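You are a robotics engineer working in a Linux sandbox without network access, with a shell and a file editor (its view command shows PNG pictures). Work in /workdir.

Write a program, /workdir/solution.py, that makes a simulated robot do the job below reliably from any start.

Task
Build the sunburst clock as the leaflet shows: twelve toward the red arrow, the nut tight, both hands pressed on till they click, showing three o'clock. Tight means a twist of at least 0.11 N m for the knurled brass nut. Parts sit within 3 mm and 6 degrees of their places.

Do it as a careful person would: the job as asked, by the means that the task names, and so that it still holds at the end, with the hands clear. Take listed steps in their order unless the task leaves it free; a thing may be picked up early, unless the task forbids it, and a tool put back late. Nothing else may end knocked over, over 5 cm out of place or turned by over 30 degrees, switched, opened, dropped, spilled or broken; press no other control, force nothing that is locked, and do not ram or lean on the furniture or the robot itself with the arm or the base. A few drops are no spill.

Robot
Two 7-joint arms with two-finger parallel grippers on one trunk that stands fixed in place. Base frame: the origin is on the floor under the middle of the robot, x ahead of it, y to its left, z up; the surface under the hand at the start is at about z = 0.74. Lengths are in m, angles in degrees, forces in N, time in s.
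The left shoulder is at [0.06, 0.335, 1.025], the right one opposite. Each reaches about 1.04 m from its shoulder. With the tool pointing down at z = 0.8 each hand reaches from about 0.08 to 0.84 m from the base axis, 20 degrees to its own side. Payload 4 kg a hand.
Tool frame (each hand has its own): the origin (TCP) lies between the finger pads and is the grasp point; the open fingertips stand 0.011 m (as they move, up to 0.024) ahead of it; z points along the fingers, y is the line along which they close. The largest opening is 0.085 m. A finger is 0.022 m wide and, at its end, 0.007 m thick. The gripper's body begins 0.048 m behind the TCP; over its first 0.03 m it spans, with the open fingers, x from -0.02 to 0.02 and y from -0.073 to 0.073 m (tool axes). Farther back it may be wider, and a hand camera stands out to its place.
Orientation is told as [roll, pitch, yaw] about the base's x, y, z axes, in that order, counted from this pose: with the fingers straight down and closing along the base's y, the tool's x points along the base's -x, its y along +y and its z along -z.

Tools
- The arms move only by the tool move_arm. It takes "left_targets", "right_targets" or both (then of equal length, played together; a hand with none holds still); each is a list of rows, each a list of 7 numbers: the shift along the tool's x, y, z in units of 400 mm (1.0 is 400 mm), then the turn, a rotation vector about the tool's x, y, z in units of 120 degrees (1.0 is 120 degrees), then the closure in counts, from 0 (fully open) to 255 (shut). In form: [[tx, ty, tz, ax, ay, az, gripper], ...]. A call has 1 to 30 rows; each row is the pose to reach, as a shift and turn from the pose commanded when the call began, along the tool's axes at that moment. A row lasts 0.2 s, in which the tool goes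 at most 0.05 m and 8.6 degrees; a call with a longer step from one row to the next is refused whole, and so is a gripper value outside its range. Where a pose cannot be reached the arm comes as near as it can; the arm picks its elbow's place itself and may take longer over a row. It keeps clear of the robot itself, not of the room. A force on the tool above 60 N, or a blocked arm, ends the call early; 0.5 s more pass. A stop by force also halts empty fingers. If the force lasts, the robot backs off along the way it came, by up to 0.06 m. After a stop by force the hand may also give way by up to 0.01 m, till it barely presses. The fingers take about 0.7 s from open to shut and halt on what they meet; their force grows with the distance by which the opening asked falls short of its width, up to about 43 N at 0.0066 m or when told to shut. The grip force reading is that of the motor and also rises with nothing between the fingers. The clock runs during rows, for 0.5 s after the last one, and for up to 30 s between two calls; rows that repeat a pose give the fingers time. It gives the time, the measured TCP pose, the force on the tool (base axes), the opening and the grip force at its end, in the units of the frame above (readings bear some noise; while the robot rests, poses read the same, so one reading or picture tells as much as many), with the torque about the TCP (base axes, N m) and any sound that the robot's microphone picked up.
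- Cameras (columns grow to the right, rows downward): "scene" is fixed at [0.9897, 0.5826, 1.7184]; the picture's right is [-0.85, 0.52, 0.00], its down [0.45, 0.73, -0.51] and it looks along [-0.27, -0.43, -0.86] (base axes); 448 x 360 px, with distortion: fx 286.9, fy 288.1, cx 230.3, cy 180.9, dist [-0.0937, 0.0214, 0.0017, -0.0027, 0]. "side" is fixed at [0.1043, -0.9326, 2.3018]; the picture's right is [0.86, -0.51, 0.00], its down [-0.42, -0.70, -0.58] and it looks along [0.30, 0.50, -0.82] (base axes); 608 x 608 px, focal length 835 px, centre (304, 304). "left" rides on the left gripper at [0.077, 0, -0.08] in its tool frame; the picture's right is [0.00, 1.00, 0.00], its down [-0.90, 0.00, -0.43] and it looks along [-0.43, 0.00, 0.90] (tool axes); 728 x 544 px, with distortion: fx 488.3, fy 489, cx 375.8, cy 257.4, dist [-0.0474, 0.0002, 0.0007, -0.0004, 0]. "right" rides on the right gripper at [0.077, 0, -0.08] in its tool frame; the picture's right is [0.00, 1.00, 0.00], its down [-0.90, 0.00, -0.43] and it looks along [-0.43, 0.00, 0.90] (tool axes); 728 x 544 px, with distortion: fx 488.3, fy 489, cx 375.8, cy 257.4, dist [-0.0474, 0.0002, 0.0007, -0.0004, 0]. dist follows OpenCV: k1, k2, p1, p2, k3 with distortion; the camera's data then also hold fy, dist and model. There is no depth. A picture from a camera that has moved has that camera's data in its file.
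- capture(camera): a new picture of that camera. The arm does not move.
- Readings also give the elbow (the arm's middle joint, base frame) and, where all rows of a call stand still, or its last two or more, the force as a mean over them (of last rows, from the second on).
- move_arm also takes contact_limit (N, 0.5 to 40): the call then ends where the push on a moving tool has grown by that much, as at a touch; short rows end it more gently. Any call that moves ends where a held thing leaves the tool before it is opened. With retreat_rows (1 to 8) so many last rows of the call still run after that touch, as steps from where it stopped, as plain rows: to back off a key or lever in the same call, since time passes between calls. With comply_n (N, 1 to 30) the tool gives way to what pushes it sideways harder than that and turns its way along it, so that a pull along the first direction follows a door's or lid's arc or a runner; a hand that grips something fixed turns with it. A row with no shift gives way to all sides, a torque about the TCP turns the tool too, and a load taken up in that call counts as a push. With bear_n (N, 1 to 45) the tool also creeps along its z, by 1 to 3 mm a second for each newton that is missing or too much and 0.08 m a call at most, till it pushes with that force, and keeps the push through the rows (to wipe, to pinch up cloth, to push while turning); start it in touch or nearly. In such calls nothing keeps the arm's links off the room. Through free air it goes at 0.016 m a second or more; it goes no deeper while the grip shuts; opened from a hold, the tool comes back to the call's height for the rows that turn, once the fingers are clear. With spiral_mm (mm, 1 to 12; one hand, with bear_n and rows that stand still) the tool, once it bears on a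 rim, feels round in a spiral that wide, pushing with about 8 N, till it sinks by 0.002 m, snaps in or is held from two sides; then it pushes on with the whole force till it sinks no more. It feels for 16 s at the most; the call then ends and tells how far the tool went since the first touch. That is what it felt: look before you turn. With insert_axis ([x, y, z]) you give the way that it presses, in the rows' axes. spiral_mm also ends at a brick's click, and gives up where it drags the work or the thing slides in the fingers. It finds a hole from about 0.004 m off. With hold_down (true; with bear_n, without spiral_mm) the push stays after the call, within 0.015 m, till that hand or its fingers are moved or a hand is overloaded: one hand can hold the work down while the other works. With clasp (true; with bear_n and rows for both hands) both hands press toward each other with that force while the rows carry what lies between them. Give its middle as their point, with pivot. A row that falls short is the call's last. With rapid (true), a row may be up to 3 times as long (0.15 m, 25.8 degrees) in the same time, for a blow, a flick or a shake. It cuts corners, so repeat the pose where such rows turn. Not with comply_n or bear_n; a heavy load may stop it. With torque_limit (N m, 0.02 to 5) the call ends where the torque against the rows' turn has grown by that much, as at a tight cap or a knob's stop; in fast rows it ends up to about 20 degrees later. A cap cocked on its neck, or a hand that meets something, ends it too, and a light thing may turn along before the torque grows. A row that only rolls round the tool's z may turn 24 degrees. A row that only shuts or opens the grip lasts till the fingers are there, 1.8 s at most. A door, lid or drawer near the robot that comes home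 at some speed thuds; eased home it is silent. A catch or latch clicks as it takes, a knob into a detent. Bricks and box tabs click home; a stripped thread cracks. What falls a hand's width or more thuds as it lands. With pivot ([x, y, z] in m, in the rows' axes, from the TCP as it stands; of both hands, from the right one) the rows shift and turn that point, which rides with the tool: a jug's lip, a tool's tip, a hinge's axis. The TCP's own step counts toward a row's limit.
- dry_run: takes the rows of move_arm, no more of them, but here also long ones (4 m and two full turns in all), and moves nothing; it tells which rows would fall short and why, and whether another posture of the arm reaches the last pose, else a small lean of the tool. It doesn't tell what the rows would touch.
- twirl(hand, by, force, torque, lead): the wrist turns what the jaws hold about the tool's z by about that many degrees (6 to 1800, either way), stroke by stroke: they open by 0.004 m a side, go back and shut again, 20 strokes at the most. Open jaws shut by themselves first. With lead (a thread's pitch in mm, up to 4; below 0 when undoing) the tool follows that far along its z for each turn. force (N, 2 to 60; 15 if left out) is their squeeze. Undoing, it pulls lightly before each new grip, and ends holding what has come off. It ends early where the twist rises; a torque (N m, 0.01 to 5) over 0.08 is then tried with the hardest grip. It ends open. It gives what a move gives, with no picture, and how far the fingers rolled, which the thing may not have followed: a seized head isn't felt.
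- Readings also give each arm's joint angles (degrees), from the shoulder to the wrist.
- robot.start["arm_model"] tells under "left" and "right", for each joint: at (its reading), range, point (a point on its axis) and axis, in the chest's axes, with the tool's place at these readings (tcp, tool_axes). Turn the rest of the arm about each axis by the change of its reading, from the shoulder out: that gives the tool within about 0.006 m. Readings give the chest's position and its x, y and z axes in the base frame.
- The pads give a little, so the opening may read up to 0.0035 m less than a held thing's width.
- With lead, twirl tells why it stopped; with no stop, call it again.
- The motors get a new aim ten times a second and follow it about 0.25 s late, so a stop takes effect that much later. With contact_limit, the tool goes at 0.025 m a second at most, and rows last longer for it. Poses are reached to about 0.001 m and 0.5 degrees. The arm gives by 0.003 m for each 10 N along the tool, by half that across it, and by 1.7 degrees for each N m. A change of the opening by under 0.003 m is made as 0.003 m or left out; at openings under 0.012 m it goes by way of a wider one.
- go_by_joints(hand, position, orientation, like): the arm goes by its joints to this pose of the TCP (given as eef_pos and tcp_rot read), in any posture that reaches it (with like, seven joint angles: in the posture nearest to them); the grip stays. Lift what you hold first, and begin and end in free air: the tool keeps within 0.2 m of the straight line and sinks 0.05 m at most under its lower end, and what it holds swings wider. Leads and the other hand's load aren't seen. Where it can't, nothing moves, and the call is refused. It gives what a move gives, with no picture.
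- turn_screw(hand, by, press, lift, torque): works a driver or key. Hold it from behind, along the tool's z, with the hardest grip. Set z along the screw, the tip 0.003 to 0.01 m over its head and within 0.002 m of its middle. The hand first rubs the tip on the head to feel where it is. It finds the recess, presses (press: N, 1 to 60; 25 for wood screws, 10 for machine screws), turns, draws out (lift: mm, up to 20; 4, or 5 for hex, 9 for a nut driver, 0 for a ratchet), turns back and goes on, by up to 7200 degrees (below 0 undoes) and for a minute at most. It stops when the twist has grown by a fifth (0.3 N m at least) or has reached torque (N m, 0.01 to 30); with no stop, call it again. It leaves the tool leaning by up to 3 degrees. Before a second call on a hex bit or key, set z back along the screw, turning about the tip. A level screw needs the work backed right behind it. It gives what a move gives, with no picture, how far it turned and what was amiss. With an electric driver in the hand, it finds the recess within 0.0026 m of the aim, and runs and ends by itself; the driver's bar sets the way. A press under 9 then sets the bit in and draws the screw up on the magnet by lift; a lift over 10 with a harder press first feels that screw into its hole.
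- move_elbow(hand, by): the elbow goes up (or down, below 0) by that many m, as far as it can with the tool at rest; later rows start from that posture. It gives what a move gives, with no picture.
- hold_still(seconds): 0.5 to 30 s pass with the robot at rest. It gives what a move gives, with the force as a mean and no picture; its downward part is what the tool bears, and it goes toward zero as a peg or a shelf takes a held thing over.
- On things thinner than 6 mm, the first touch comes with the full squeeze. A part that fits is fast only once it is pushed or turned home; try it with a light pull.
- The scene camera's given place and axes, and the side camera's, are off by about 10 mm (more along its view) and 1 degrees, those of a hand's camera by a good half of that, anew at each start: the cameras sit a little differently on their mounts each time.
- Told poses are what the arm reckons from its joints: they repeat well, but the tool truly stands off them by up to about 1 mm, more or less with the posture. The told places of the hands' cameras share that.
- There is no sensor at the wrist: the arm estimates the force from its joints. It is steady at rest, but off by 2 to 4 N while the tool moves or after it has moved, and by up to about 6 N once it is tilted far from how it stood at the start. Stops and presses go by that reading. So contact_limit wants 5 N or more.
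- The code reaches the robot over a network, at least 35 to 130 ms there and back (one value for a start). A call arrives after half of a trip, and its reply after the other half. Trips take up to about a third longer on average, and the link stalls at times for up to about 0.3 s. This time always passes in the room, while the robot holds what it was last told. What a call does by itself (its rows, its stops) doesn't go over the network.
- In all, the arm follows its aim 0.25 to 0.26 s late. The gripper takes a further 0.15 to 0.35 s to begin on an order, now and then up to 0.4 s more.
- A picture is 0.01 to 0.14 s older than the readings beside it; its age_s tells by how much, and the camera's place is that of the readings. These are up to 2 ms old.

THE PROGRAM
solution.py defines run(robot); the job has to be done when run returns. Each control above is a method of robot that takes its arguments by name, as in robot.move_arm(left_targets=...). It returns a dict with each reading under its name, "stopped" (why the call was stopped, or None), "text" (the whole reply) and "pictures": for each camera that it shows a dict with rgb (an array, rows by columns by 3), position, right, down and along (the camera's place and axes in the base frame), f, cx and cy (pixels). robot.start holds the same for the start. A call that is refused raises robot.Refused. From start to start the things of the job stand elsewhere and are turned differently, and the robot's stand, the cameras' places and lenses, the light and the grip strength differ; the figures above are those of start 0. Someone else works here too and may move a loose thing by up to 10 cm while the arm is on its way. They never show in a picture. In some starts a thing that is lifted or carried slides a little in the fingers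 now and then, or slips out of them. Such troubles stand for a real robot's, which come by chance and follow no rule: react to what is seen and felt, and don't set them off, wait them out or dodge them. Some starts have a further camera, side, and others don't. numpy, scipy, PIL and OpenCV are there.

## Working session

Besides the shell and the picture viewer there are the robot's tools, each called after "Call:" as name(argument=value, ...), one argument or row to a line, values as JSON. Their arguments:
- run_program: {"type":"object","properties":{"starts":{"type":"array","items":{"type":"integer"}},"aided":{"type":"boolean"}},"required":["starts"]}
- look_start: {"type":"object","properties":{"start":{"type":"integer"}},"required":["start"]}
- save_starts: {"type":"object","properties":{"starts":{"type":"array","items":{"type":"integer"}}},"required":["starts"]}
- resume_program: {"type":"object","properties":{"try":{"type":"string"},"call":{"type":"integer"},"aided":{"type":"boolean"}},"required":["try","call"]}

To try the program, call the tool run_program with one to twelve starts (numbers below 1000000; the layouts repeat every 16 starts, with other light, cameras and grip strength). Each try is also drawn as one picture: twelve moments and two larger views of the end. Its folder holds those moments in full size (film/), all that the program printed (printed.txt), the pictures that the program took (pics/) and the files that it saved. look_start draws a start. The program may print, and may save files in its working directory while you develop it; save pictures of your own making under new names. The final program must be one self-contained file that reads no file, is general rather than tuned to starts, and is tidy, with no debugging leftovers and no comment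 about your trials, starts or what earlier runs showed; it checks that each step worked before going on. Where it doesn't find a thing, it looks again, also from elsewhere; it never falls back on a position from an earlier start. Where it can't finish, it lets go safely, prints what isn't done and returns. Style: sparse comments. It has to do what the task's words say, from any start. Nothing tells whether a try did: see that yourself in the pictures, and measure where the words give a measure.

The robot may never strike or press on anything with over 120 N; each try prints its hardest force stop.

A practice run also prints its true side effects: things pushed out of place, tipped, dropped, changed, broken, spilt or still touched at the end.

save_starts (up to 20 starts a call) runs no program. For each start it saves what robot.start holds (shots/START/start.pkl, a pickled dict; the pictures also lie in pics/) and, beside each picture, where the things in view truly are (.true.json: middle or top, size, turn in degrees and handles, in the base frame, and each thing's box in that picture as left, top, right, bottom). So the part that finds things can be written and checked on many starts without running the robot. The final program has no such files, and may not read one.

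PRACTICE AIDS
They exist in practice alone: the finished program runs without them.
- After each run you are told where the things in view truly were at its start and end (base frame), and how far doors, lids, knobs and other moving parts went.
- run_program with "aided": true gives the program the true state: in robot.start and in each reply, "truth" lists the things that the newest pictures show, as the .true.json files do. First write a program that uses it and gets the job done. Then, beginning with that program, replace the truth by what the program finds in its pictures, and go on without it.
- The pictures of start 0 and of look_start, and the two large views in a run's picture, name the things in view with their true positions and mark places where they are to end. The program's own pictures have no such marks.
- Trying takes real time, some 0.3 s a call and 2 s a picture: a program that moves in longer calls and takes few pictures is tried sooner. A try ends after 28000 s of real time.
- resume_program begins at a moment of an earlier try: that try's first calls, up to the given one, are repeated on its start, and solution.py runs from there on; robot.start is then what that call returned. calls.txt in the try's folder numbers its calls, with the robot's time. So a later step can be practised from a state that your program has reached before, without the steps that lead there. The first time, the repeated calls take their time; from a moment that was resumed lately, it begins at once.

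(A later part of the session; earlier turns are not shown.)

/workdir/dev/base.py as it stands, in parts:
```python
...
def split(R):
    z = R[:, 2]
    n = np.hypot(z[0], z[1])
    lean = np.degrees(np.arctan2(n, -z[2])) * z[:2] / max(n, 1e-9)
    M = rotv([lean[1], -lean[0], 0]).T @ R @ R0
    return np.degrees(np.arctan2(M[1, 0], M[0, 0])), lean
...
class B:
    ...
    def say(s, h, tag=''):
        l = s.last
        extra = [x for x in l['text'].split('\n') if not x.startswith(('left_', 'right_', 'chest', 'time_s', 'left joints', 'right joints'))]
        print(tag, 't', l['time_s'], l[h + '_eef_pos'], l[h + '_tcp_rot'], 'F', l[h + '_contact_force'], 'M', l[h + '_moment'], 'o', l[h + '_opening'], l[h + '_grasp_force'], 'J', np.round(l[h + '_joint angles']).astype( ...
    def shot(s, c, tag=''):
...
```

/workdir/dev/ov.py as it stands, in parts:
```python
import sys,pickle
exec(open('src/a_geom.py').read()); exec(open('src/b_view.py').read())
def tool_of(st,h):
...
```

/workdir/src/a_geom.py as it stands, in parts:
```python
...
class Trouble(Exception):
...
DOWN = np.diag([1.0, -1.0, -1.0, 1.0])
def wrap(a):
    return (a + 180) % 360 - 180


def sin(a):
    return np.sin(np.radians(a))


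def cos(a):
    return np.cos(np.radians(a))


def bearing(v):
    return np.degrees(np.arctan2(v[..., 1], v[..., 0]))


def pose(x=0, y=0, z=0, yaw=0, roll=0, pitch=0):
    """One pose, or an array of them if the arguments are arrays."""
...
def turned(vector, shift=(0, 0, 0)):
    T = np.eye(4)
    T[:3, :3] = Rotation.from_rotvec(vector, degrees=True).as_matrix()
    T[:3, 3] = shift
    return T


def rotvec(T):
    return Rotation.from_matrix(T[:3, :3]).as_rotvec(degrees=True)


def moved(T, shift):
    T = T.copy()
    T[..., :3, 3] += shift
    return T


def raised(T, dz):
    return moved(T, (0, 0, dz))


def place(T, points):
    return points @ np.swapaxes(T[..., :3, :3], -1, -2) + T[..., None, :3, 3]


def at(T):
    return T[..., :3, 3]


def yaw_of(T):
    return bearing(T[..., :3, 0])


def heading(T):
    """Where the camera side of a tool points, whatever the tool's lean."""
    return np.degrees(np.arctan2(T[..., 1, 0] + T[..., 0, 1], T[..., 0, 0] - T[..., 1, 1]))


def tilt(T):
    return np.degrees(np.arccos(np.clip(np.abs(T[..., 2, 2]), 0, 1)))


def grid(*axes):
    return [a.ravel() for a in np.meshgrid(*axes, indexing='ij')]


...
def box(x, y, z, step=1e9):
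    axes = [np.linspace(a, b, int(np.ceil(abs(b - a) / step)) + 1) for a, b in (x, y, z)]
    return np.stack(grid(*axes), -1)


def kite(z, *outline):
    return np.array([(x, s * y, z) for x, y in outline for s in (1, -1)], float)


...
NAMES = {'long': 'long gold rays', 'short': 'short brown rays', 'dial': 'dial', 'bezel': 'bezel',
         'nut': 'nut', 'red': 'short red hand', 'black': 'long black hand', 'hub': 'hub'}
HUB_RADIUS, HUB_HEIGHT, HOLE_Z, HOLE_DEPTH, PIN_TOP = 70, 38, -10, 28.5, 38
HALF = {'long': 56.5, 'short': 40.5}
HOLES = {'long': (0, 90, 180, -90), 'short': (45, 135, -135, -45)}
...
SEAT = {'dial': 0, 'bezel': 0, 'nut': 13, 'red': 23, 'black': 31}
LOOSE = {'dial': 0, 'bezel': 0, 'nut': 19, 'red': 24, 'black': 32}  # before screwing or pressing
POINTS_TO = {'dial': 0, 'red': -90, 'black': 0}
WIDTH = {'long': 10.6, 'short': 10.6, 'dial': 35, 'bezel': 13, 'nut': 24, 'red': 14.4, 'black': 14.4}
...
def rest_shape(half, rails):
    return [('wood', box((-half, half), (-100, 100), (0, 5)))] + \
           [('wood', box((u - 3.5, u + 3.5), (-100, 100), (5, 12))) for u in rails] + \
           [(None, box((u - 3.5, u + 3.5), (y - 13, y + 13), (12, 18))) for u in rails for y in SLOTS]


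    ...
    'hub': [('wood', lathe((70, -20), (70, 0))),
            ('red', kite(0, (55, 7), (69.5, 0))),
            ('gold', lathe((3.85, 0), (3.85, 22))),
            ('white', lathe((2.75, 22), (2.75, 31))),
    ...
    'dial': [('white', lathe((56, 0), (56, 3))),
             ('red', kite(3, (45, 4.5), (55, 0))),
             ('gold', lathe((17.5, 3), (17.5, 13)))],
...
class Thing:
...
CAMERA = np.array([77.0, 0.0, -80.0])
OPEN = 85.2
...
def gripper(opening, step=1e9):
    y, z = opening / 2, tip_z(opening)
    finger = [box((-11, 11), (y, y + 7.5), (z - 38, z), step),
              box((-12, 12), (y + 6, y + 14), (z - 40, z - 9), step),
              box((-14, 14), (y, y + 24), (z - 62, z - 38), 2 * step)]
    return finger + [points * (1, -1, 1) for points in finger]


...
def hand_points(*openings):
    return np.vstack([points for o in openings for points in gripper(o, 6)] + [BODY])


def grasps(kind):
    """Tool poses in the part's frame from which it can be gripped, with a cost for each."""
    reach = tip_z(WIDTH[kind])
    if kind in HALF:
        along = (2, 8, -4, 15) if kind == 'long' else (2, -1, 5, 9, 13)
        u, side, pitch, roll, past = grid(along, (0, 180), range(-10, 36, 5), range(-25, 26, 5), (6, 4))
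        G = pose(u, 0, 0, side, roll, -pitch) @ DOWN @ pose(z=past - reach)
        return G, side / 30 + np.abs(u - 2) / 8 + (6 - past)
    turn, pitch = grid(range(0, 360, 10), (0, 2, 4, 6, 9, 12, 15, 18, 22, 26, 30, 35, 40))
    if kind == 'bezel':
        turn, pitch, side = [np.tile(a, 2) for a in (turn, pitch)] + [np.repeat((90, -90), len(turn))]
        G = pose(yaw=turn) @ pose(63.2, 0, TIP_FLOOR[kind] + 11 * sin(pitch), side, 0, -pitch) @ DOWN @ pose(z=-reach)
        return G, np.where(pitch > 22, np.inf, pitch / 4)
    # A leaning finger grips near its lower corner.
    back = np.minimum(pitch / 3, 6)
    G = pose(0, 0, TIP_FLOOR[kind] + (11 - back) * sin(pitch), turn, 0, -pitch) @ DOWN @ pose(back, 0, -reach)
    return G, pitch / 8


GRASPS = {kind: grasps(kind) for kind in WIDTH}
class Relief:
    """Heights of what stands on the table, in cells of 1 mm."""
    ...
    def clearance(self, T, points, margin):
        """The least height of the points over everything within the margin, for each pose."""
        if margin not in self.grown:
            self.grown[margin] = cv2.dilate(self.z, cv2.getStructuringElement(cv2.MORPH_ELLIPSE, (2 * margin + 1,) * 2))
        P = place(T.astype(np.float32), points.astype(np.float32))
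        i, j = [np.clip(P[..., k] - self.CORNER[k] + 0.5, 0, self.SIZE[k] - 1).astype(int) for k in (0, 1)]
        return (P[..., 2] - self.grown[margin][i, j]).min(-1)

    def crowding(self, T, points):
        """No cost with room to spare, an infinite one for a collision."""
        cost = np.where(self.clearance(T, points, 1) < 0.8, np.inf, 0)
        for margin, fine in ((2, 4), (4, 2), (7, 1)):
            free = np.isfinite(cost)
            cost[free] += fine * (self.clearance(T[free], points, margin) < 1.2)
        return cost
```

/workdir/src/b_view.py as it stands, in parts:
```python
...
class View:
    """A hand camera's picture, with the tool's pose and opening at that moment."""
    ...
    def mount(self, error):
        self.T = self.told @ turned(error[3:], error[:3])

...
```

View /workdir/v/o1.png

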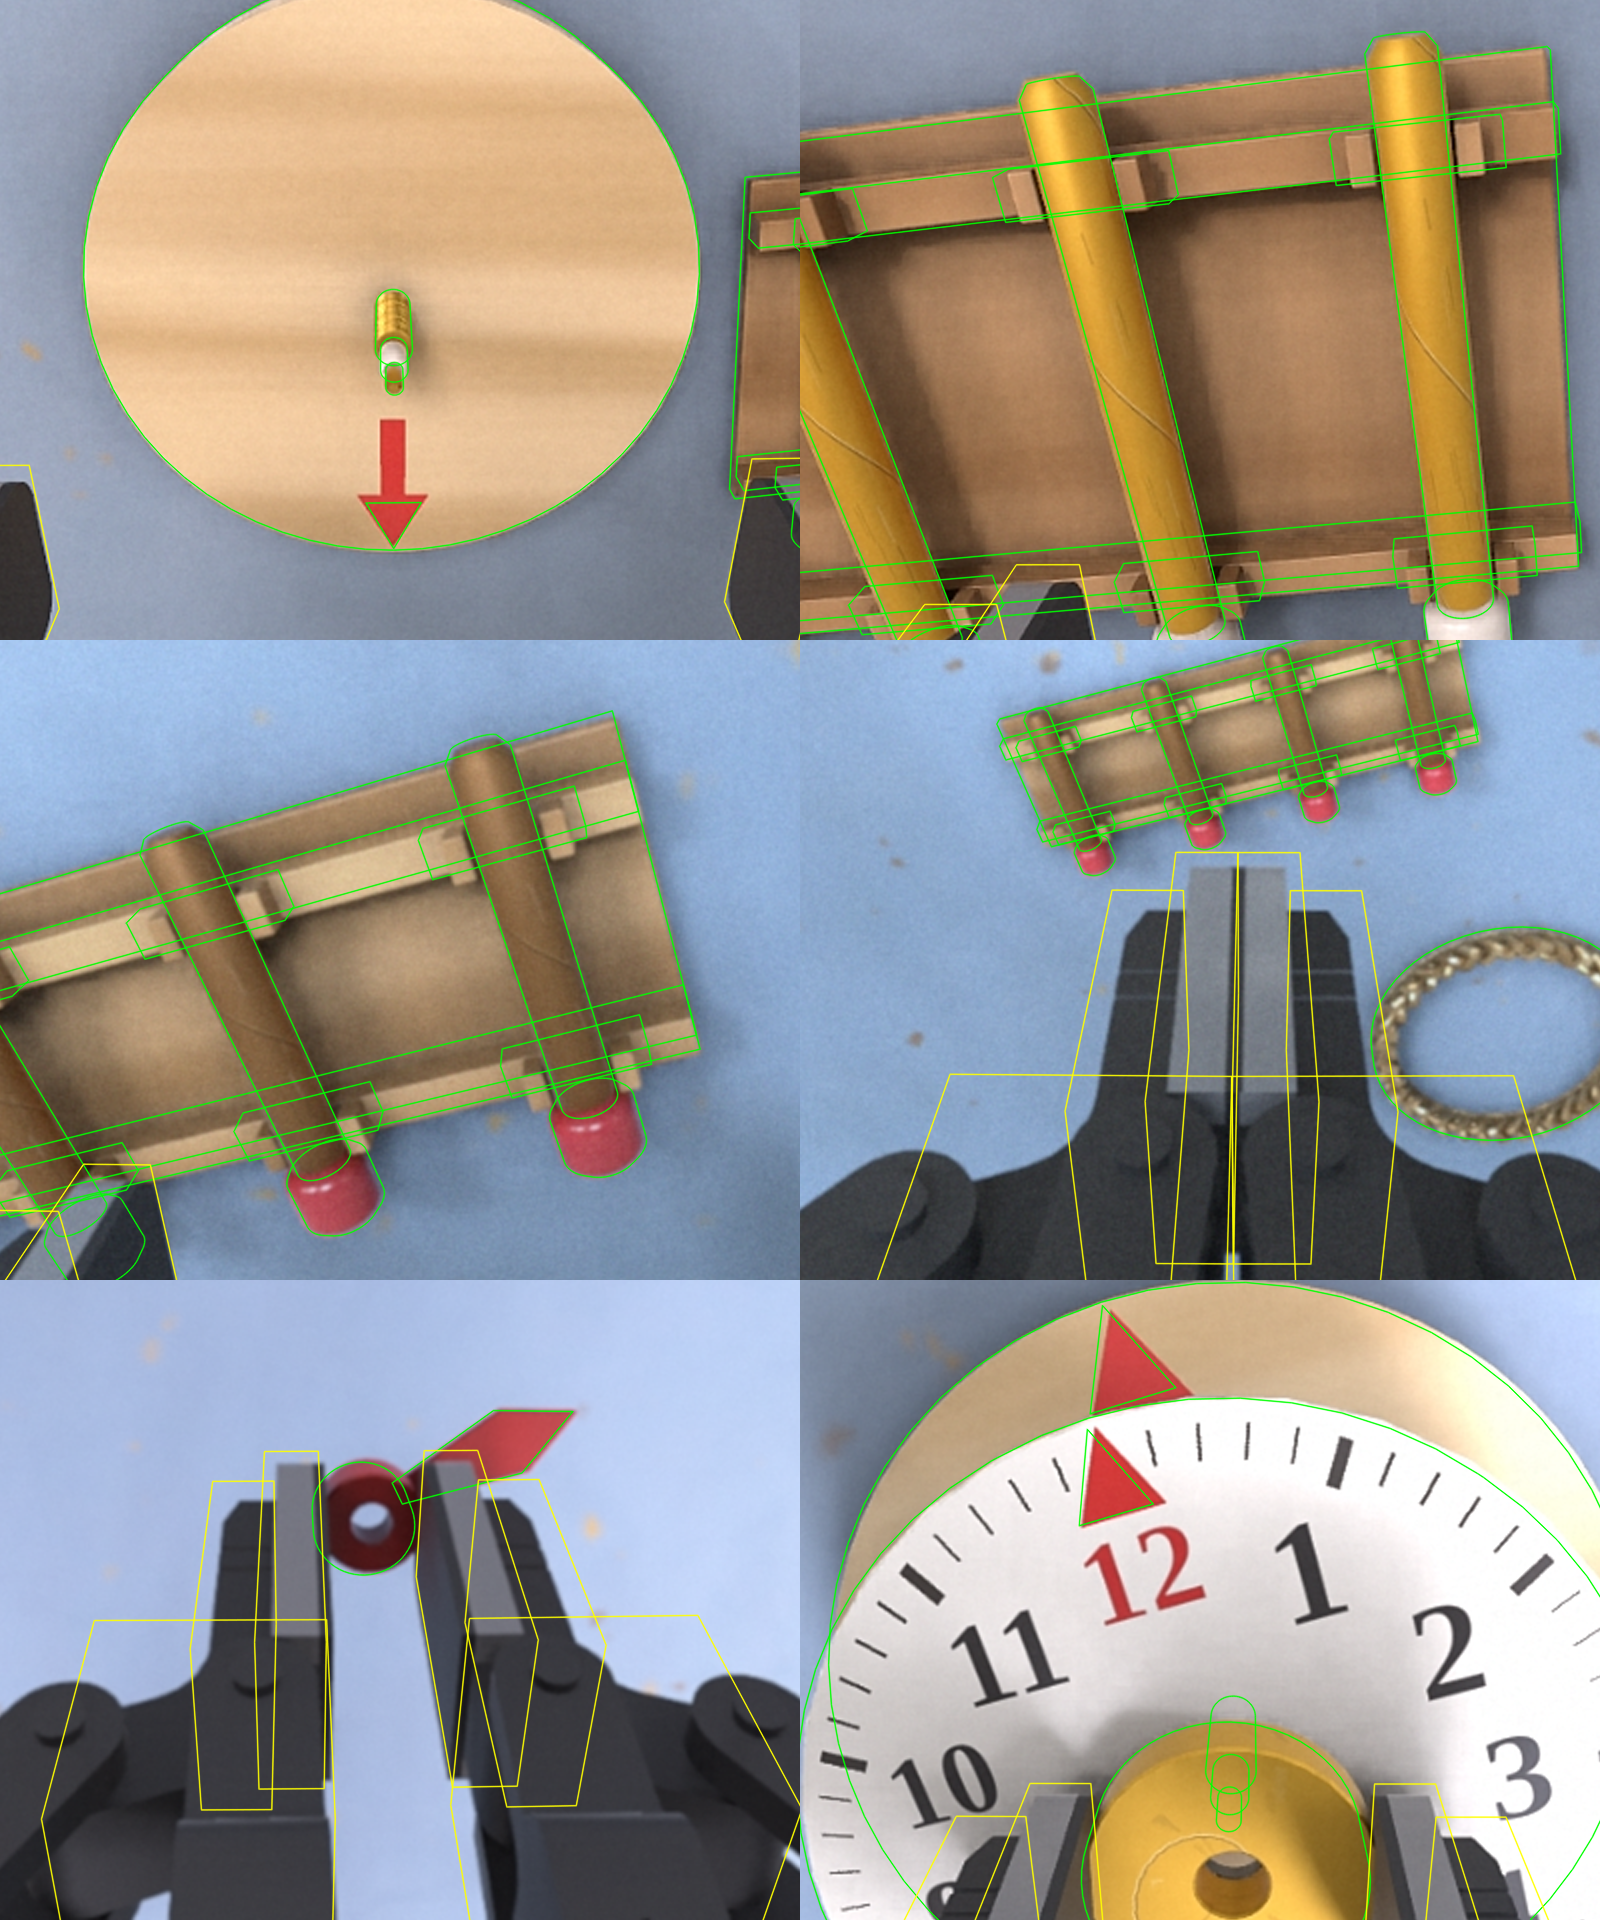

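```bash
cd /workdir && python3 - <<'EOF'
import re
s=open('src/a_geom.py').read()
s=s.replace("""            ('red', kite(0, (55, 7), (69.5, 0))),
""","""            ('red', kite(0, (52.3, 8.5), (69.3, 0))),
            ('red', kite(0, (27.5, 3), (53, 3))),
""")
s=s.replace("kite(3, (45, 4.5), (55, 0))","kite(3, (44.7, 5.4), (55, 0))")
s=s.replace("(y - 13, y + 13)","(y - 11.5, y + 11.5)")
s=s.replace("back = np.minimum(pitch / 3, 6)","back = np.clip(pitch / 2 - 3, 0, 6)")
s=s.replace("""              box((-14, 14), (y, y + 24), (z - 62, z - 38), 2 * step)]""","""              box((-14, 14), (y, y + 20), (z - 62, z - 38), 2 * step),
              box((-14, 14), (y + 15, y + 45), (z - 66, z - 44), 2 * step)]""")
open('src/a_geom.py','w').write(s)
EOF
cat > src/c_arm.py <<'EOF'


# ---------------------------------------------------------------- the arms

class Link:
    """Passes calls on to the robot and keeps the newest readings."""

    def __init__(self, robot):
        self.robot, self.reply = robot, robot.start

    def call(self, name, **arguments):
        try:
            self.reply = getattr(self.robot, name)(**arguments)
        except self.robot.Refused as refusal:
            raise Trouble(f'{name} was refused: {refusal}')
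        return self.reply


class Arm:
    def __init__(self, link, name):
        self.link, self.name = link, name
        self.side = 1 if name == 'left' else -1
        start = link.robot.start
        model = start['arm_model'][name]
        joints = 1000 * (np.array(model['point'] + [model['tcp']]) @ start['chest axes'] + start['chest position'])
        self.shoulder = joints[1]
        self.span = norm(joints[3] - joints[1]) + norm(joints[5] - joints[3])
        self.wrist = norm(joints[7] - joints[5])
        self.rest_pose = pose(400, 520 * self.side, 1020, 25 * self.side) @ DOWN
        self.mount = np.zeros(6)
        self.closure = 0
        self.held = self.hold = None
        self.parked = False

    def read(self, name):
        return np.array(self.link.reply[f'{self.name}_{name}'], float)

    @property
    def tool(self):
        roll, pitch, yaw = self.read('tcp_rot')
        return pose(*1000 * self.read('eef_pos'), yaw, 0, pitch) @ pose(roll=roll) @ pose(yaw=180) @ DOWN

    @property
    def opening(self):
        return 1000 * float(self.read('opening'))

    def to_wrist(self, T):
        return at(T) - self.wrist * T[..., :3, 2] - self.shoulder

    def strain(self, T):
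        """How awkward tool poses are; infinite where they are out of reach."""
        wrist = self.to_wrist(T)
        slack = self.span - norm(wrist, axis=-1)
        twist = np.abs(wrap(heading(T) - bearing(wrist)))
        cost = np.maximum(22 - slack, 0) / 8 + np.maximum(twist - 110, 0) / 25 + (tilt(T) / 14) ** 2
        return np.where((slack < 7) | (slack > 400) | (twist > 158), np.inf, cost)

    def reachable(self, T, slack=10):
        """The pose, leaned outward as far as it has to be."""
        for _ in range(60):
            wrist = self.to_wrist(T)
            if norm(wrist) < self.span - slack:
                break
            lean = turned(np.array([wrist[1], -wrist[0], 0]) / norm(wrist[:2]))
            T = moved(lean @ moved(T, -at(T)), at(T))
        return T

    def path(self, start, goal, step, turn=8.0):
        """Poses along a straight way; the tool turns the way that its last joint allows."""
        last_joint = -self.side * self.read('joint angles')[6]
        ends = []
        for T, twist in ((start, last_joint), (goal, 0)):
            near = bearing(self.to_wrist(T)) + twist
            yaw = near + wrap(heading(T) - near)
            ends.append(np.r_[at(T), yaw, rotvec(T @ inv(pose(yaw=yaw) @ DOWN))[:2]])
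        way = ends[1] - ends[0]
        n = int(max(norm(way[:3]) / step, norm(way[3:]) / turn)) + 1
        return np.array([turned((*s[4:], 0), s[:3]) @ pose(yaw=s[3]) @ DOWN
                         for s in np.linspace(ends[0], ends[1], n + 1)[1:]])

    def play(self, steps, **options):
        rows = [[*map(float, np.r_[at(D) / 400, rotvec(D) / 120]), self.closure] for D in steps]
        stopped = self.link.call('move_arm', **{f'{self.name}_targets': rows}, **options)['stopped']
        self.parked = False
        if self.held and self.opening < WIDTH[self.held.kind] - 5:
            lost, self.held = self.held, None
            raise Trouble(f'a part slipped from the fingers ({NAMES[lost.kind]})')
        return stopped

    def move(self, goal, step=45, settle=0, **options):
        """Goes straight to the goal and tells whether something stopped it."""
        for _ in range(12):
            start = self.tool
            path = self.path(start, goal, min(step, 28) if self.held else step)
            steps = inv(start) @ path[:20]
            last = len(path) <= 20
            stopped = self.play([*steps, *[steps[-1]] * (settle if last else 0)], **options)
            if stopped or last:
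                return bool(stopped)
        return True

    def go(self, goal, **options):
        """A move through free air, which has to arrive."""
        for _ in range(3):
            stopped = self.move(goal, **options)
            miss = inv(self.tool) @ goal
            if norm(at(miss)) < 3 and norm(rotvec(miss)) < 2:
                return
            if stopped and norm(self.read('contact_force')) > 15:
                break
        raise Trouble(f'the {self.name} arm did not get where it was sent')

    def rise(self, dz):
        self.go(self.reachable(raised(self.tool, dz), 5), step=20)

    def grip(self, opening):
        closure = int(np.clip(255 * (1 - opening / OPEN), 0, 255))
        if closure != self.closure:
            self.closure = closure
            self.play([np.eye(4)] * 2)

    def bear(self, force, rows, **options):
        """Pushes straight down with that force and gives the reply."""
        down = [float(v) for v in -self.tool[2, :3]]
        self.play([np.eye(4)] * rows, bear_n=force, insert_axis=down, **options)
        return self.link.reply

    def raise_elbow(self):
        if abs(self.read('joint angles')[2]) > 25:
            self.link.call('move_elbow', hand=self.name, by=0.2)

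    def look(self):
        picture = self.link.robot.capture(camera=self.name)['pictures'][self.name]
        return View(picture, self.tool, self.opening, self.mount)

    def view_pose(self, target, distance, yaw, pitch=25):
        """A pose in reach from which the camera looks at the target."""
        T = pose(yaw=yaw, pitch=-pitch) @ DOWN
        aim = CAMERA + distance * np.array([-sin(22), 0, cos(22)])
        for _ in range(6):
            T = self.reachable(moved(T, target - place(T, aim[None])[0]), 15)
        return T
EOF
cat > src/e_job.py <<'EOF'


# ---------------------------------------------------------------- the job

class Plan:
    def __init__(self, cost=np.inf, thing=None, arm=None, grasp=None, opening=None, goal=None):
        self.cost, self.thing, self.arm, self.grasp, self.opening, self.goal = cost, thing, arm, grasp, opening, goal


class Job:
    def __init__(self, robot):
        self.link = Link(robot)
        self.arms = [Arm(self.link, 'left'), Arm(self.link, 'right')]
        self.table = 740.0
        self.hub = None
        self.loose = []   # what lies on the table, the ray rests included
        self.fitted = {}  # what sits on the hub: rays by the angle of their hole, other parts by kind
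        self.fast = set()
        self.seen_by = None

    # ------------------------------------------------------------ where things belong

    def home(self, key):
        if key in SEAT:
            return self.hub.T @ pose(z=(SEAT if key in self.fast else LOOSE)[key], yaw=POINTS_TO.get(key, 0))
        kind = 'long' if key in HOLES['long'] else 'short'
        return self.hub.T @ pose(yaw=key) @ pose(HUB_RADIUS - HOLE_DEPTH + HALF[kind], 0, HOLE_Z)

    def all_rays(self):
        return [Thing(kind, self.home(hole)) for kind in HOLES for hole in HOLES[kind]]

    def relief(self, *without, more=()):
        things = [self.hub, *self.loose, *self.fitted.values(), *more]
        return Relief([t for t in things if t and t not in without], self.table)

    def lying(self, kind):
        return [t for t in self.loose if t.kind == kind]

    # ------------------------------------------------------------ planning

    def choose(self, thing, goals, extra, approach, relief=None, best=None):
        """The easiest way to take the thing to one of the goals, coming from the approach's side."""
        best = best or Plan()
        relief = relief or self.relief(thing)
        G, base = GRASPS[thing.kind]
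        width = WIDTH[thing.kind]
        picks, puts = thing.T @ G, goals[:, None] @ G
        holding = hand_points(width, width + 9)
        for arm in self.arms:
            cost = base + arm.strain(raised(picks, 20)) + extra[:, None]
            cost = cost + np.maximum(arm.strain(puts), arm.strain(moved(puts, approach)))
            used = cost.min(0) < best.cost
            room = np.zeros((2, len(G)))
            for k, (gap, fine) in enumerate(((18, 0), (9, 2))):
                room[k, used] = fine + relief.crowding(picks[used], hand_points(width, width + gap))
            cost += room.min(0)
            order = np.argsort(cost, None)
            for first in range(0, len(order), 150):
                i, j = np.unravel_index(order[first:first + 150], cost.shape)
                if not cost[i[0], j[0]] < best.cost:
                    break
                total = cost[i, j] + np.maximum(*[relief.crowding(moved(puts[i, j], share * np.array(approach)), holding)
                                                  for share in (0, 0.8)])
                k = total.argmin()
                if total[k] < best.cost:
                    best = Plan(total[k], thing, arm, G[j[k]], width + (18, 9)[room[:, j[k]].argmin()], goals[i[k]])
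        return best

    def plan_ray(self, kind, hole):
        home = self.home(hole)
        roll, short = grid(range(-45, 46, 5), (0, 6, 11))
        out = home[:3, 0] * (HOLE_DEPTH + 8)
        best = Plan()
        for ray in sorted(self.lying(kind), key=lambda t: norm(at(t.T) - at(home))):
            way = np.array([home, moved(home, out)])
            if self.relief(ray, self.hub).clearance(way, ray.points(), 2).min() > 0.5:
                # Rays that the sunburst will stand over go first.
                delay = min(norm(place(ray.T, ray.points()) - at(self.hub.T), axis=1).min(), 230) / 12
                best = self.choose(ray, home @ pose(short, roll=roll), delay + np.minimum(short, 1) * 5 + short / 2, out, best=best)
        return best

    def covered(self, thing, rays):
        points = place(thing.T, thing.points())
        return Relief(rays, self.table).clearance(np.eye(4), points * (1, 1, 0), 5) < -self.table - 1

    def free_spots(self, thing):
        """Places on the bare table outside the sunburst, the nearest first."""
        free = self.bare & (self.relief(thing).z < self.table + 0.5)
        free = cv2.circle(free.astype(np.uint8), tuple(int(v) for v in (at(self.hub.T)[:2] - Relief.CORNER)[::-1]), 160, 0, -1)
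        room = cv2.distanceTransform(free, cv2.DIST_L2, 5)[::10, ::10]
        middle = thing.points().mean(0)
        size = norm((thing.points() - middle)[:, :2], axis=1).max()
        spots = np.argwhere(room > max(size + 8, 35)) * 10 + Relief.CORNER - place(thing.T, middle[None])[0, :2]
        spots = spots[np.argsort(norm(spots, axis=1))]
        return np.c_[spots, np.zeros(len(spots))]

    # ------------------------------------------------------------ moving about

    def use(self, arm):
        for other in self.arms:
            if other is not arm and not other.parked:
                self.travel(other, other.rest_pose)
                other.raise_elbow()
                other.parked = True

    def travel(self, arm, goal, settle=0):
        """Up, across and down; a held part stays low, an empty hand clears everything."""
        start = arm.tool
        points = hand_points(arm.opening)
        level = self.table + 125
        if arm.held:
            points = np.vstack([points, place(arm.hold, arm.held.points())])
            level = min(start[2, 3], goal[2, 3])
        relief = self.relief(arm.held)
        for _ in range(30):
            up, over = [arm.reachable(raised(T, level - T[2, 3])) if T[2, 3] < level else T for T in (start, goal)]
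            if relief.clearance(np.array([up, *arm.path(up, over, 8)]), points, 10).min() > 7:
                break
            level += 6
        if up is not start:
            arm.go(up, step=25)
        if over is not goal:
            arm.go(over)
        arm.go(goal, settle=settle)

    def look_from(self, arm, T):
        self.use(arm)
        arm.grip(OPEN)
        self.travel(arm, T, settle=3)
        return arm.look()

    def take(self, plan):
        thing, arm = plan.thing, plan.arm
        self.use(arm)
        arm.raise_elbow()
        self.travel(arm, arm.reachable(raised(thing.T @ plan.grasp, 75)), settle=3)
        arm.grip(max(plan.opening, 50))
        before = place(thing.T @ plan.grasp, np.zeros((1, 3)))
        self.find_again(arm.look(), thing)
        T = thing.T @ plan.grasp
        if norm(at(T) - before) > 6:
            raise Moved()
        arm.grip(plan.opening)
        arm.go(arm.reachable(raised(T, 28), 5))
        for height in (8, 0):
            arm.move(raised(T, height), step=5, contact_limit=8)
            if arm.tool[2, 3] > T[2, 3] + height + 2.5:
                raise Trouble(f'the fingers met something on the way down ({NAMES[thing.kind]})')
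        arm.grip(0)
        if abs(arm.opening - WIDTH[thing.kind]) > 2.5:
            raise Trouble(f'the grip missed ({NAMES[thing.kind]})')
        arm.held = thing
        arm.hold = moved(inv(plan.grasp), at(inv(arm.tool) @ T) * (1, 0, 1))
        if thing in self.loose:
            self.loose.remove(thing)

    def carry(self, arm, goal):
        """Takes the held part to a pose in free air, and sees how it lies in the fingers there."""
        self.travel(arm, arm.reachable(goal @ inv(arm.hold), 5), settle=3)
        self.find_held(arm)

    def let_go(self, arm):
        thing, arm.held = arm.held, None
        thing.T = arm.tool @ arm.hold
        arm.grip(WIDTH[thing.kind] + 9)
        arm.rise(30)
        return thing

    def set_down(self, arm, goal):
        self.carry(arm, raised(goal, 12))
        arm.move(raised(goal, -1.5) @ inv(arm.hold), step=4, contact_limit=5)
        self.loose.append(self.let_go(arm))

    # ------------------------------------------------------------ the steps; each tells when it is done

    def make_room(self):
        rays = self.all_rays()
        for thing in self.loose:
            if thing.kind in SEAT and (self.covered(thing, rays) or self.plan_part(thing, rays).cost > 40):
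                self.put_aside(thing)
                return False
        return True

    def plan_aside(self, thing):
        spots = self.free_spots(thing)[:400:8]
        plan = self.choose(thing, np.array([moved(thing.T, s) for s in spots]), norm(spots, axis=1) / 20, (0, 0, 15))
        if not plan.arm:
            raise Trouble(f'no way to move a part aside ({NAMES[thing.kind]})')
        return plan

    def put_aside(self, thing):
        plan = self.plan_aside(thing)
        self.take(plan)
        self.set_down(plan.arm, plan.goal)

    def add_rays(self, kind):
        for hole in HOLES[kind]:
            if hole in self.fitted and (inv(self.home(hole)) @ self.fitted[hole].T)[0, 3] > 1.6:
                self.push_home(hole)
                return False
        plans = {hole: self.plan_ray(kind, hole) for hole in HOLES[kind] if hole not in self.fitted}
        if not plans:
            return True
        possible = [hole for hole in plans if plans[hole].arm]
        if not possible:
            raise Trouble(f'no ray can be taken to its hole ({NAMES[kind]})')
        hole = max(possible, key=lambda hole: plans[hole].cost)
        self.insert(plans[hole], hole)
        return False

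    def insert(self, plan, hole):
        arm = plan.arm
        in_hole = inv(self.home(hole)) @ plan.goal
        if self.seen_by is not arm:
            self.inspect(arm)
        self.take(plan)
        goal = self.home(hole) @ in_hole
        depth = HOLE_DEPTH - in_hole[0, 3]

        def tool_at(deep):
            return goal @ pose(depth - deep) @ inv(arm.hold)

        self.carry(arm, raised(goal @ pose(depth + 8), 14))
        arm.move(tool_at(-8), step=5, contact_limit=8)
        if norm(at(arm.tool) - at(tool_at(-8))) > 3:
            raise Trouble('a ray met something in front of its hole')
        arm.move(tool_at(-2), step=3, settle=2)
        free = arm.read('contact_force')
        arm.move(tool_at(7), step=3, settle=2)
        if (arm.read('contact_force') - free) @ goal[:3, 0] > 3.5:
            arm.move(tool_at(-8), step=5)
            raise Trouble('a ray missed its hole')
        arm.move(tool_at(depth + 1.5), step=4, settle=1)
        self.fitted[hole] = self.let_go(arm)
        self.inspect(arm)

    def push_home(self, hole):
        ray = self.fitted[hole]
        plan = self.choose(ray, self.home(hole)[None], np.zeros(1), (0, 0, 0))
        if not plan.arm:
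            raise Trouble('a ray cannot be pushed home')
        self.take(plan)
        out = (inv(self.home(hole)) @ ray.T)[0, 3]
        plan.arm.move(moved(plan.arm.tool, -(out + 1.5) * self.home(hole)[:3, 0]), step=3, settle=1)
        self.let_go(plan.arm)
        self.inspect(plan.arm)

    def plan_part(self, thing, more=()):
        turns = np.arange(-180, 180, 15)
        extra = np.minimum(np.abs(turns), 1) * 2 + np.abs(turns) / 90 if thing.kind in POINTS_TO else 0 * turns
        relief = self.relief(thing, more=more)
        above = 20 if thing.kind == 'bezel' else PIN_TOP + 4 - LOOSE[thing.kind]
        return self.choose(thing, self.home(thing.kind) @ pose(yaw=turns), extra, (0, 0, above), relief)

    def put_on(self, kind):
        if not self.lying(kind):
            raise Trouble(f'a part was not found ({NAMES[kind]})')
        thing = self.lying(kind)[0]
        plan = self.plan_part(thing)
        if not plan.arm:
            raise Trouble(f'a part is out of reach ({NAMES[kind]})')
        arm = plan.arm
        turn = inv(self.home(kind)) @ plan.goal
        if self.seen_by is not arm:
            self.inspect(arm)
        self.take(plan)
        goal = self.home(kind) @ turn
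        above = 12 if kind == 'bezel' else PIN_TOP + 3 - LOOSE[kind]
        self.carry(arm, raised(goal, above + 8))
        T = goal @ inv(arm.hold)
        arm.move(raised(T, above), step=5)
        for _ in range(4):
            arm.move(raised(T, -1.5), step=4, contact_limit=5)
            if arm.tool[2, 3] < T[2, 3] + 2:
                break
            arm.bear(9, 3, spiral_mm=4)
            T = moved(T, (at(arm.tool) - at(T)) * (1, 1, 0))
        else:
            raise Trouble(f'a part did not go on ({NAMES[kind]})')
        self.fitted[kind] = self.let_go(arm)
        self.inspect(arm)

    def turn_error(self, kind):
        return wrap(yaw_of(self.home(kind)) - yaw_of(self.fitted[kind].T))

    def turn(self, kind):
        """Grips a part on the shaft and turns it toward its place, as far as one grip allows."""
        thing, error = self.fitted[kind], self.turn_error(kind)
        shares = np.array([1, 1 / 2, 1 / 3, 1 / 4] if abs(error) > 30 else [1])
        plan = self.choose(thing, thing.T @ pose(yaw=error * shares), 3 / shares, (0, 0, 0))
        if not plan.arm:
            raise Trouble(f'a part cannot be turned ({NAMES[kind]})')
        share = wrap(yaw_of(plan.goal) - yaw_of(thing.T)) / (error or 1) if abs(error) > 30 else 1
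        self.take(plan)
        arm = plan.arm
        by = error * share + wrap(self.turn_error(kind) - error)
        self.swing(arm, at(thing.T), by)
        return arm, abs(share) > 0.99

    def swing(self, arm, axis, by):
        start = arm.tool
        near = bearing(arm.to_wrist(start))
        twist = wrap(heading(start) - near)
        by = wrap(twist + by) - twist
        for a in np.linspace(0, by, int(abs(by) / 150) + 2).reshape(-1)[:-1]:
            pass
        parts = int(abs(by) / 150) + 1
        for _ in range(parts):
            start = arm.tool
            angles = np.linspace(0, by / parts, int(abs(by) / parts / 7) + 2)[1:]
            steps = inv(start) @ pose(*axis, angles) @ pose(*-axis) @ start
            arm.play([*steps, steps[-1]])

    def add_dial(self):
        if 'dial' not in self.fitted:
            self.put_on('dial')
        elif abs(self.turn_error('dial')) > 1.5:
            arm, _ = self.turn('dial')
            self.let_go(arm)
            self.inspect(arm)
        else:
            return True
        return False

    def add_bezel(self):
        if 'bezel' not in self.fitted:
            self.put_on('bezel')
            return False
        return True

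    def add_nut(self):
        if 'nut' not in self.fitted:
            self.put_on('nut')
        elif 'nut' not in self.fast:
            self.screw()
        else:
            return True
        return False

    def screw(self):
        nut = self.fitted['nut']
        plan = self.choose(nut, nut.T[None], np.zeros(1), (0, 0, 0))
        arm = plan.arm
        self.take(plan)
        arm.move(raised(arm.tool, -2), step=2, contact_limit=5)
        arm.held = None
        arm.closure = int(255 * (1 - (WIDTH['nut'] + 11) / OPEN))
        rolled = 0
        while rolled < 3400:
            reply = self.link.call('twirl', hand=arm.name, by=1200, force=15, torque=0.2, lead=1.0)
            rolled += abs(reply['fingers rolled'])
            if 'torque' in (reply['stopped'] or ''):
                self.fast.add('nut')
                break
        arm.rise(30)
        self.inspect(arm)

    def add_hand(self, kind):
        if kind not in self.fitted:
            self.put_on(kind)
        elif kind not in self.fast or abs(self.turn_error(kind)) > 4:
            arm, there = self.turn(kind)
            if there and kind not in self.fast:
                if 'snap' in arm.bear(27, 12)['text']:
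                    self.fast.add(kind)
                arm.bear(2, 10)
            self.let_go(arm)
            self.inspect(arm)
        else:
            return True
        return False

    # ------------------------------------------------------------ the whole

    def recover(self):
        for arm in self.arms:
            if arm.held:
                thing = arm.held
                thing.T = arm.tool @ arm.hold
                arm.rise(15)
                spot = self.free_spots(thing)[0]
                goal = moved(thing.T, spot)
                goal[2, 3] = self.table + (7 if thing.kind in HALF else 0)
                self.set_down(arm, goal)
            if arm.closure and arm.tool[2, 3] < self.table + 120:
                arm.grip(min(arm.opening + 10, OPEN))
                arm.rise(40)
        self.inspect()
        self.survey()

    def work(self, step, *arguments, tries=8):
        failures = 0
        for _ in range(tries + 12):
            try:
                if step(*arguments):
                    return
            except Moved:
                pass
            except Trouble as trouble:
                print('Trying again:', trouble)
                failures += 1
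                if failures == tries:
                    break
                self.recover()
        raise Trouble('a step did not succeed')

    def build(self):
        self.prepare()
        self.work(self.make_room)
        for kind in HOLES:
            self.work(self.add_rays, kind)
        self.work(self.add_dial)
        self.work(self.add_bezel)
        self.work(self.add_nut)
        for kind in ('red', 'black'):
            self.work(self.add_hand, kind)
        self.use(None)
EOF
cat > dev/aided.py <<'EOF'


class Moved(Exception):
    pass


def from_truth(t):
    n=t['name']; c=np.array(t['centre'])*1000; a=t['yaw']+90
    if 'hub' in n: return Thing('hub',pose(*c,a))
    if 'rest' in n: return Thing('long rest' if t['size'][1]>0.08 else 'short rest',pose(c[0],c[1],c[2]-9,a))
    if 'ray' in n: return Thing(n.split()[0],pose(c[0],c[1],757.5 if abs(c[2]-758)<1 else c[2],a))
    if 'dial' in n: return Thing('dial',pose(c[0],c[1],t['foot_top_z'][0]*1000,a))
    if 'bezel' in n: return Thing('bezel',pose(c[0],c[1],c[2]-6,a))
    if 'nut' in n: return Thing('nut',pose(c[0],c[1],c[2]-4,a))
    if 'red' in n: return Thing('red',pose(c[0],c[1],c[2]-4,a-90)@pose(-13.7))
    if 'black' in n: return Thing('black',pose(c[0],c[1],c[2]-4,a)@pose(-21.7))


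class Aided(Job):
    def truth(self):
        return [t for t in map(from_truth, LOG.truth) if t]

    def on_clock(self, t):
        return norm((at(t.T) - at(self.hub.T))[:2]) < (125 if t.kind in HALF else 10) and t.T[2, 3] > 760

    def survey(self):
        things = []
        for arm in self.arms:
            for y in (420, 130):
                LOG.tag = 'survey'
                self.look_from(arm, arm.view_pose(np.array([728, y * arm.side, self.table]), 480, 0))
                for t in self.truth():
                    if not any(o.kind == t.kind and norm(at(o.T) - at(t.T)) < 5 for o in things): things.append(t)
        self.hub = [t for t in things if t.kind == 'hub'][0]
        self.loose = [t for t in things if t.kind != 'hub' and not self.on_clock(t)]
        self.bare = np.zeros(Relief.SIZE, bool); self.bare[180:640, 250:1350] = True

    def prepare(self):
        self.use(None)
        self.survey()
        for arm in self.arms[::-1]:
            az = bearing(at(self.hub.T) - arm.shoulder)
            for d, turn, pitch in ((300, 0, 25), (185, -140, 0), (260, -70, 10), (185, 0, 25), (260, 70, 10), (185, 140, 0)):
                LOG.tag = 'calib'
                self.look_from(arm, arm.view_pose(at(self.hub.T), d, az + turn, pitch))

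    def inspect(self, arm=None):
        arm = arm or self.seen_by or self.arms[0]
        LOG.tag = 'inspect'
        self.look_from(arm, arm.view_pose(at(self.hub.T), 300, bearing(at(self.hub.T) - arm.shoulder)))
        things = self.truth()
        self.hub = [t for t in things if t.kind == 'hub'][0]
        old = self.fitted
        self.fitted = {}
        for t in things:
            if t.kind in HALF and self.on_clock(t):
                self.fitted[min(HOLES[t.kind], key=lambda a: norm(at(self.home(a)) - at(t.T)))] = t
            elif t.kind in SEAT and self.on_clock(t):
                self.fitted[t.kind] = t
        for k in old:
            if k not in self.fitted:
                print('not seen on the clock', k); self.fitted[k] = old[k]
        self.seen_by = arm
        LOG.tag = 'pre'

    def find_again(self, view, thing):
        near = [t for t in self.truth() if t.kind == thing.kind and norm(at(t.T) - at(thing.T)) < 25]
        if not near: raise Trouble('not found again')
        t = near[0]
        if thing.kind in ('nut', 'bezel'): t.T = pose(*at(t.T), yaw_of(thing.T))
        thing.T = t.T

    def find_held(self, arm):
        LOG.tag = 'held'
        LOG.extra = (arm.held.kind, arm.hold.copy())
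        arm.look()
        LOG.tag = 'pre'
        T = arm.tool @ arm.hold
        raw = [(t, from_truth(t)) for t in LOG.truth]
        for r, t in raw:
            if t and t.kind == arm.held.kind and norm(at(t.T) - at(T)) < 25:
                d = at(inv(arm.tool) @ t.T) - at(arm.hold)
                print('  held', t.kind, d.round(1), 'tilt', r['tilt'], round(float(tilt(T)), 1), 'yaw', round(float(wrap(yaw_of(t.T) - yaw_of(T))), 1))
                if norm(d) > 1.5: arm.hold = moved(arm.hold, d)


def run(robot):
    LOG.attach(robot)
    job = Aided(robot)
    LOG.job = job
    try:
        job.build()
        print('DONE')
    except Trouble as t:
        print('Not done:', t)
    finally:
        LOG.dump()
EOF
cat > dev/log.py <<'EOF'


import pickle


class Log:
    def __init__(self):
        self.shots, self.tag, self.extra, self.truth, self.job = [], '', None, [], None

    def attach(self, robot):
        look = Arm.look
        log = self

        class Spy:
            def __getattr__(s, name):
                return getattr(robot, name)

            def capture(s, camera):
                r = robot.capture(camera=camera)
                log.reply = r
                log.truth = r.get('truth', [])
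                return r

        def logged(arm):
            real, arm.link.robot = arm.link.robot, Spy()
            try:
                v = look(arm)
            finally:
                arm.link.robot = real
            pic = dict(log.reply['pictures'][arm.name])
            pic['rgb'] = cv2.imencode('.png', np.asarray(pic['rgb']))[1]
            j = log.job
            world = j and j.hub and dict(hub=j.hub.T, loose=[(t.kind, t.T) for t in j.loose], fitted={k: (t.kind, t.T) for k, t in j.fitted.items()}, fast=set(j.fast), table=j.table)
            log.shots.append(dict(tag=log.tag, arm=arm.name, pic=pic, tool=arm.tool, opening=arm.opening, truth=log.truth, time=arm.link.reply['time_s'],
                                  held=arm.held and (arm.held.kind, arm.hold.copy()), world=world, mount=arm.mount.copy()))
            return v
        Arm.look = logged
        for name in ('take', 'insert', 'put_on', 'turn', 'screw', 'push_home', 'put_aside'):
            self.trace(name)

    def trace(self, name):
        f = getattr(Job, name)
        def g(job, *a):
            p = a[0] if a else None
            if name == 'take':
                T = p.thing.T @ p.grasp
                print('%4.0f take %s %s cost %.1f at %s tilt %.0f/%.0f' % (job.link.reply['time_s'], p.thing.kind, p.arm.name, p.cost, at(p.thing.T).round(), tilt(T), tilt(p.goal @ p.grasp)))
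            elif name != 'put_on':
                print('%4.0f' % job.link.reply['time_s'], name, *[x for x in a if isinstance(x, (str, int))])
            return f(job, *a)
        setattr(Job, name, g)

    def dump(self):
        pickle.dump(self.shots, open('shots.pkl', 'wb'))


LOG = Log()
EOF
cat > dev/plantest.py <<'EOF'
import sys,pickle,json,glob,time
for f in ('src/a_geom.py','src/b_view.py','src/c_arm.py','src/e_job.py','dev/aided.py'): exec(open(f).read())
class Fake:
    def __init__(s,i): s.start=pickle.load(open(f'shots/{i}/start.pkl','rb'))
def layout(i):
    things=[]
    for f in glob.glob(f'shots/{i}/pics/*.true.json'):
        t=json.load(open(f)); t=t if isinstance(t,list) else t['things']
        for x in map(from_truth,t):
            if x and not any(o.kind==x.kind and norm(at(o.T)-at(x.T))<5 for o in things): things.append(x)
    return things
def desc(p): return '%s%.0f(%.0f/%.0f)'%(p.arm.name[0],p.cost,tilt(p.thing.T@p.grasp),tilt(p.goal@p.grasp)) if p.arm else 'NONE'
def simulate(job):
    out=[]
    rays=job.all_rays()
    for t in list(job.loose):
        if t.kind in SEAT and (job.covered(t,rays) or job.plan_part(t,rays).cost>40):
            p=job.plan_aside(t); out.append('aside %s %.0f '%(t.kind,norm(at(p.goal)-at(t.T)))+desc(p)); t.T=p.goal
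    for kind in HOLES:
        for _ in range(4):
            plans={h:job.plan_ray(kind,h) for h in HOLES[kind] if h not in job.fitted}
            ok=[h for h in plans if plans[h].arm]
            if not ok: out.append('STUCK '+kind); break
            h=max(ok,key=lambda h:plans[h].cost); p=plans[h]
            out.append('%d:'%h+desc(p)+('s' if (inv(job.home(h))@p.goal)[0,3]>1 else '')+('b' if (p.grasp[0,0]<0) else '')+('n' if p.opening<22 else ''))
            job.loose.remove(p.thing); job.fitted[h]=Thing(kind,job.home(h))
    for kind in SEAT:
        if not job.lying(kind): out.append('no '+kind); continue
        p=job.plan_part(job.lying(kind)[0]); out.append(kind+':'+desc(p)+('%+.0f'%wrap(yaw_of(p.goal)-yaw_of(job.home(kind))) if p.arm and kind in POINTS_TO else ''))
        job.loose.remove(job.lying(kind)[0]); job.fitted[kind]=Thing(kind,job.home(kind))
    return out
if __name__=='__main__':
  for i in map(int,sys.argv[1:]):
    job=Job(Fake(i)); th=layout(i)
    hubs=[t for t in th if t.kind=='hub']
    job.hub=hubs[0] if hubs else Thing('hub',pose(695,0,778))
    job.loose=[t for t in th if t.kind!='hub']
    job.bare = np.zeros(Relief.SIZE, bool); job.bare[180:640, 250:1350] = True
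    t0=time.time()
    print(i,at(job.hub.T)[:2],' '.join(simulate(job)),'%.0fs'%(time.time()-t0),flush=True)
EOF
timeout 550 python3 dev/plantest.py 0 1 2 3
```

```text
0 [695.   0.] aside black 117 l6(0/0) 0:l14(20/25) 180:l15(0/0) -90:l19(5/16) 90:l19(0/0) 45:l35(20/10)s -135:r28(0/15) -45:r26(0/15) 135:r25(5/0) dial:l7(18/18)+0 bezel:r0(0/0) nut:l1(4/4) red:NONE black:l2(4/4)+0 13s
1 [695.  50.] 0:l23(15/21) 180:l21(0/0) -90:l20(5/11) 90:l19(0/0) 45:l24(0/15) 135:r26(0/15) -135:l31(11/5)s -45:r30(0/15) dial:l0(0/0)+0 bezel:r0(0/0) nut:l0(0/0) red:NONE black:r3(9/9)+0 12s
2 [695.  50.] aside bezel 44 r2(0/0) 0:l21(15/21) 180:l21(0/0) -90:l20(5/11) 90:l19(0/0) 45:l32(7/7)s -135:r28(0/15) -45:r26(5/15) 135:r27(5/16) dial:l2(9/9)+0 bezel:r0(0/0) nut:l0(0/0) red:NONE black:r5(9/9)-45 13s
3 [695.   0.] 0:l23(20/25) 180:l21(0/0) -90:l21(5/16) 90:l19(0/0) 45:l27(10/15) -45:r28(5/11)s -135:l32(15/0) 135:r32(0/0)s dial:l1(4/4)+0 bezel:r0(0/0) nut:l1(4/4) red:NONE black:r2(4/4)+0 12s
```

```bash
cd /workdir && python3 - <<'EOF'
s=open('src/e_job.py').read()
s=s.replace("""        for a in np.linspace(0, by, int(abs(by) / 150) + 2).reshape(-1)[:-1]:
            pass
""","")
open('src/e_job.py','w').write(s)
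s=open('dev/plantest.py').read()
s=s.replace("job.loose.remove(job.lying(kind)[0]); ","job.fast.add(kind); job.loose.remove(job.lying(kind)[0]); ")
open('dev/plantest.py','w').write(s)
EOF
(OMP_NUM_THREADS=1 python3 dev/plantest.py 0 1 2 3 4 5 6 7 > /tmp/a.txt 2>&1 & OMP_NUM_THREADS=1 python3 dev/plantest.py 8 9 10 11 12 13 14 15 > /tmp/b.txt 2>&1; wait); cat /tmp/a.txt /tmp/b.txt
```

```text
0 [695.   0.] aside black 117 l6(0/0) 0:l14(20/25) 180:l15(0/0) -90:l19(5/16) 90:l19(0/0) 45:l35(20/10)s -135:r28(0/15) -45:r26(0/15) 135:r25(5/0) dial:l7(18/18)+0 bezel:r0(0/0) nut:l1(4/4) red:r2(4/4)+0 black:l2(4/4)+0 13s
1 [695.  50.] 0:l23(15/21) 180:l21(0/0) -90:l20(5/11) 90:l19(0/0) 45:l24(0/15) 135:r26(0/15) -135:l31(11/5)s -45:r30(0/15) dial:l0(0/0)+0 bezel:r0(0/0) nut:l0(0/0) red:r3(6/6)+0 black:r3(9/9)+0 12s
2 [695.  50.] aside bezel 44 r2(0/0) 0:l21(15/21) 180:l21(0/0) -90:l20(5/11) 90:l19(0/0) 45:l32(7/7)s -135:r28(0/15) -45:r26(5/15) 135:r27(5/16) dial:l2(9/9)+0 bezel:r0(0/0) nut:l0(0/0) red:l14(30/30)+0 black:r5(9/9)-45 14s
3 [695.   0.] 0:l23(20/25) 180:l21(0/0) -90:l21(5/16) 90:l19(0/0) 45:l27(10/15) -45:r28(5/11)s -135:l32(15/0) 135:r32(0/0)s dial:l1(4/4)+0 bezel:r0(0/0) nut:l1(4/4) red:r8(15/15)+0 black:r2(4/4)+0 13s
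4 [695. 150.] 180:l15(0/10) 0:l19(15/15) 90:l19(0/0) -90:l19(0/0) -45:r28(0/25) 45:l30(7/5) -135:l32(11/5) 135:r30(0/15) dial:l0(0/0)+0 bezel:r5(12/12) nut:l0(0/0) red:l1(0/0)+0 black:r9(18/18)+30 11s
5 [745.  50.] aside nut 60 l3(0/0) 0:l24(25/29) -90:l21(0/20) 180:l21(0/0) 90:l19(0/0) -45:r32(0/25) 45:l33(11/16)s -135:r32(5/11)s 135:r30(0/10)s dial:l10(18/18)-75 bezel:r3(9/9) nut:l2(6/6) red:l4(12/12)+0 black:l3(6/6)+0 11s
6 [695. -50.] 0:r18(20/21) -90:l22(10/22) 180:l21(0/0) 90:l19(0/0) 45:l33(20/20) -135:r27(0/0) -45:r26(0/15) 135:r25(0/0) dial:l7(15/15)-105 bezel:r0(0/0) nut:l2(6/6) red:r1(0/0)+0 black:r1(0/0)+0 14s
7 [695.  50.] 0:l19(15/21) 180:l21(0/0) -90:l20(5/11) 90:l19(0/0) 45:l26(10/15) -135:l27(15/0) 135:r26(0/15) -45:r26(0/15) dial:l2(9/9)+0 bezel:r0(0/0) nut:l0(0/0) red:r3(6/6)+0 black:r8(12/12)+120 12s
8 [695.  50.] 0:l18(15/21) 180:l20(0/0) -90:l20(5/11) 90:l19(0/0) 45:l30(5/10)s -135:r28(0/15) 135:r26(0/15) -45:r30(0/15) dial:l5(12/12)+0 bezel:r0(0/0) nut:l1(4/4) red:l1(0/0)+0 black:r4(9/9)+0 13s
9 [695.  50.] 0:l19(15/21) 180:l20(0/0) -90:l20(5/11) 90:l19(0/0) 45:l26(5/15) 135:r26(0/15) -45:r27(0/15) -135:l29(0/0) dial:l1(6/6)+0 bezel:r0(0/0) nut:l3(12/12) red:l1(0/0)+0 black:r3(9/9)+0 15s
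10 [695. -50.] 0:r23(21/21) -90:l22(10/22) 180:l21(0/0) 90:l19(0/0) 45:l32(20/20) -135:r27(0/0) -45:r26(0/15) 135:r25(0/0) dial:l10(22/22)-45 bezel:r0(0/0) nut:l6(18/18) red:r1(0/0)+0 black:r1(0/0)+0 12s
Traceback (most recent call last):
  File "/workdir/dev/plantest.py", line 40, in <module>
    print(i,at(job.hub.T)[:2],' '.join(simulate(job)),'%.0fs'%(time.time()-t0),flush=True)
                                       ~~~~~~~~^^^^^
  File "/workdir/dev/plantest.py", line 18, in simulate
    p=job.plan_aside(t); out.append('aside %s %.0f '%(t.kind,norm(at(p.goal)-at(t.T)))+desc(p)); t.T=p.goal
  File "<string>", line 188, in plan_aside
Trouble: no way to move a part aside (short red hand)
```

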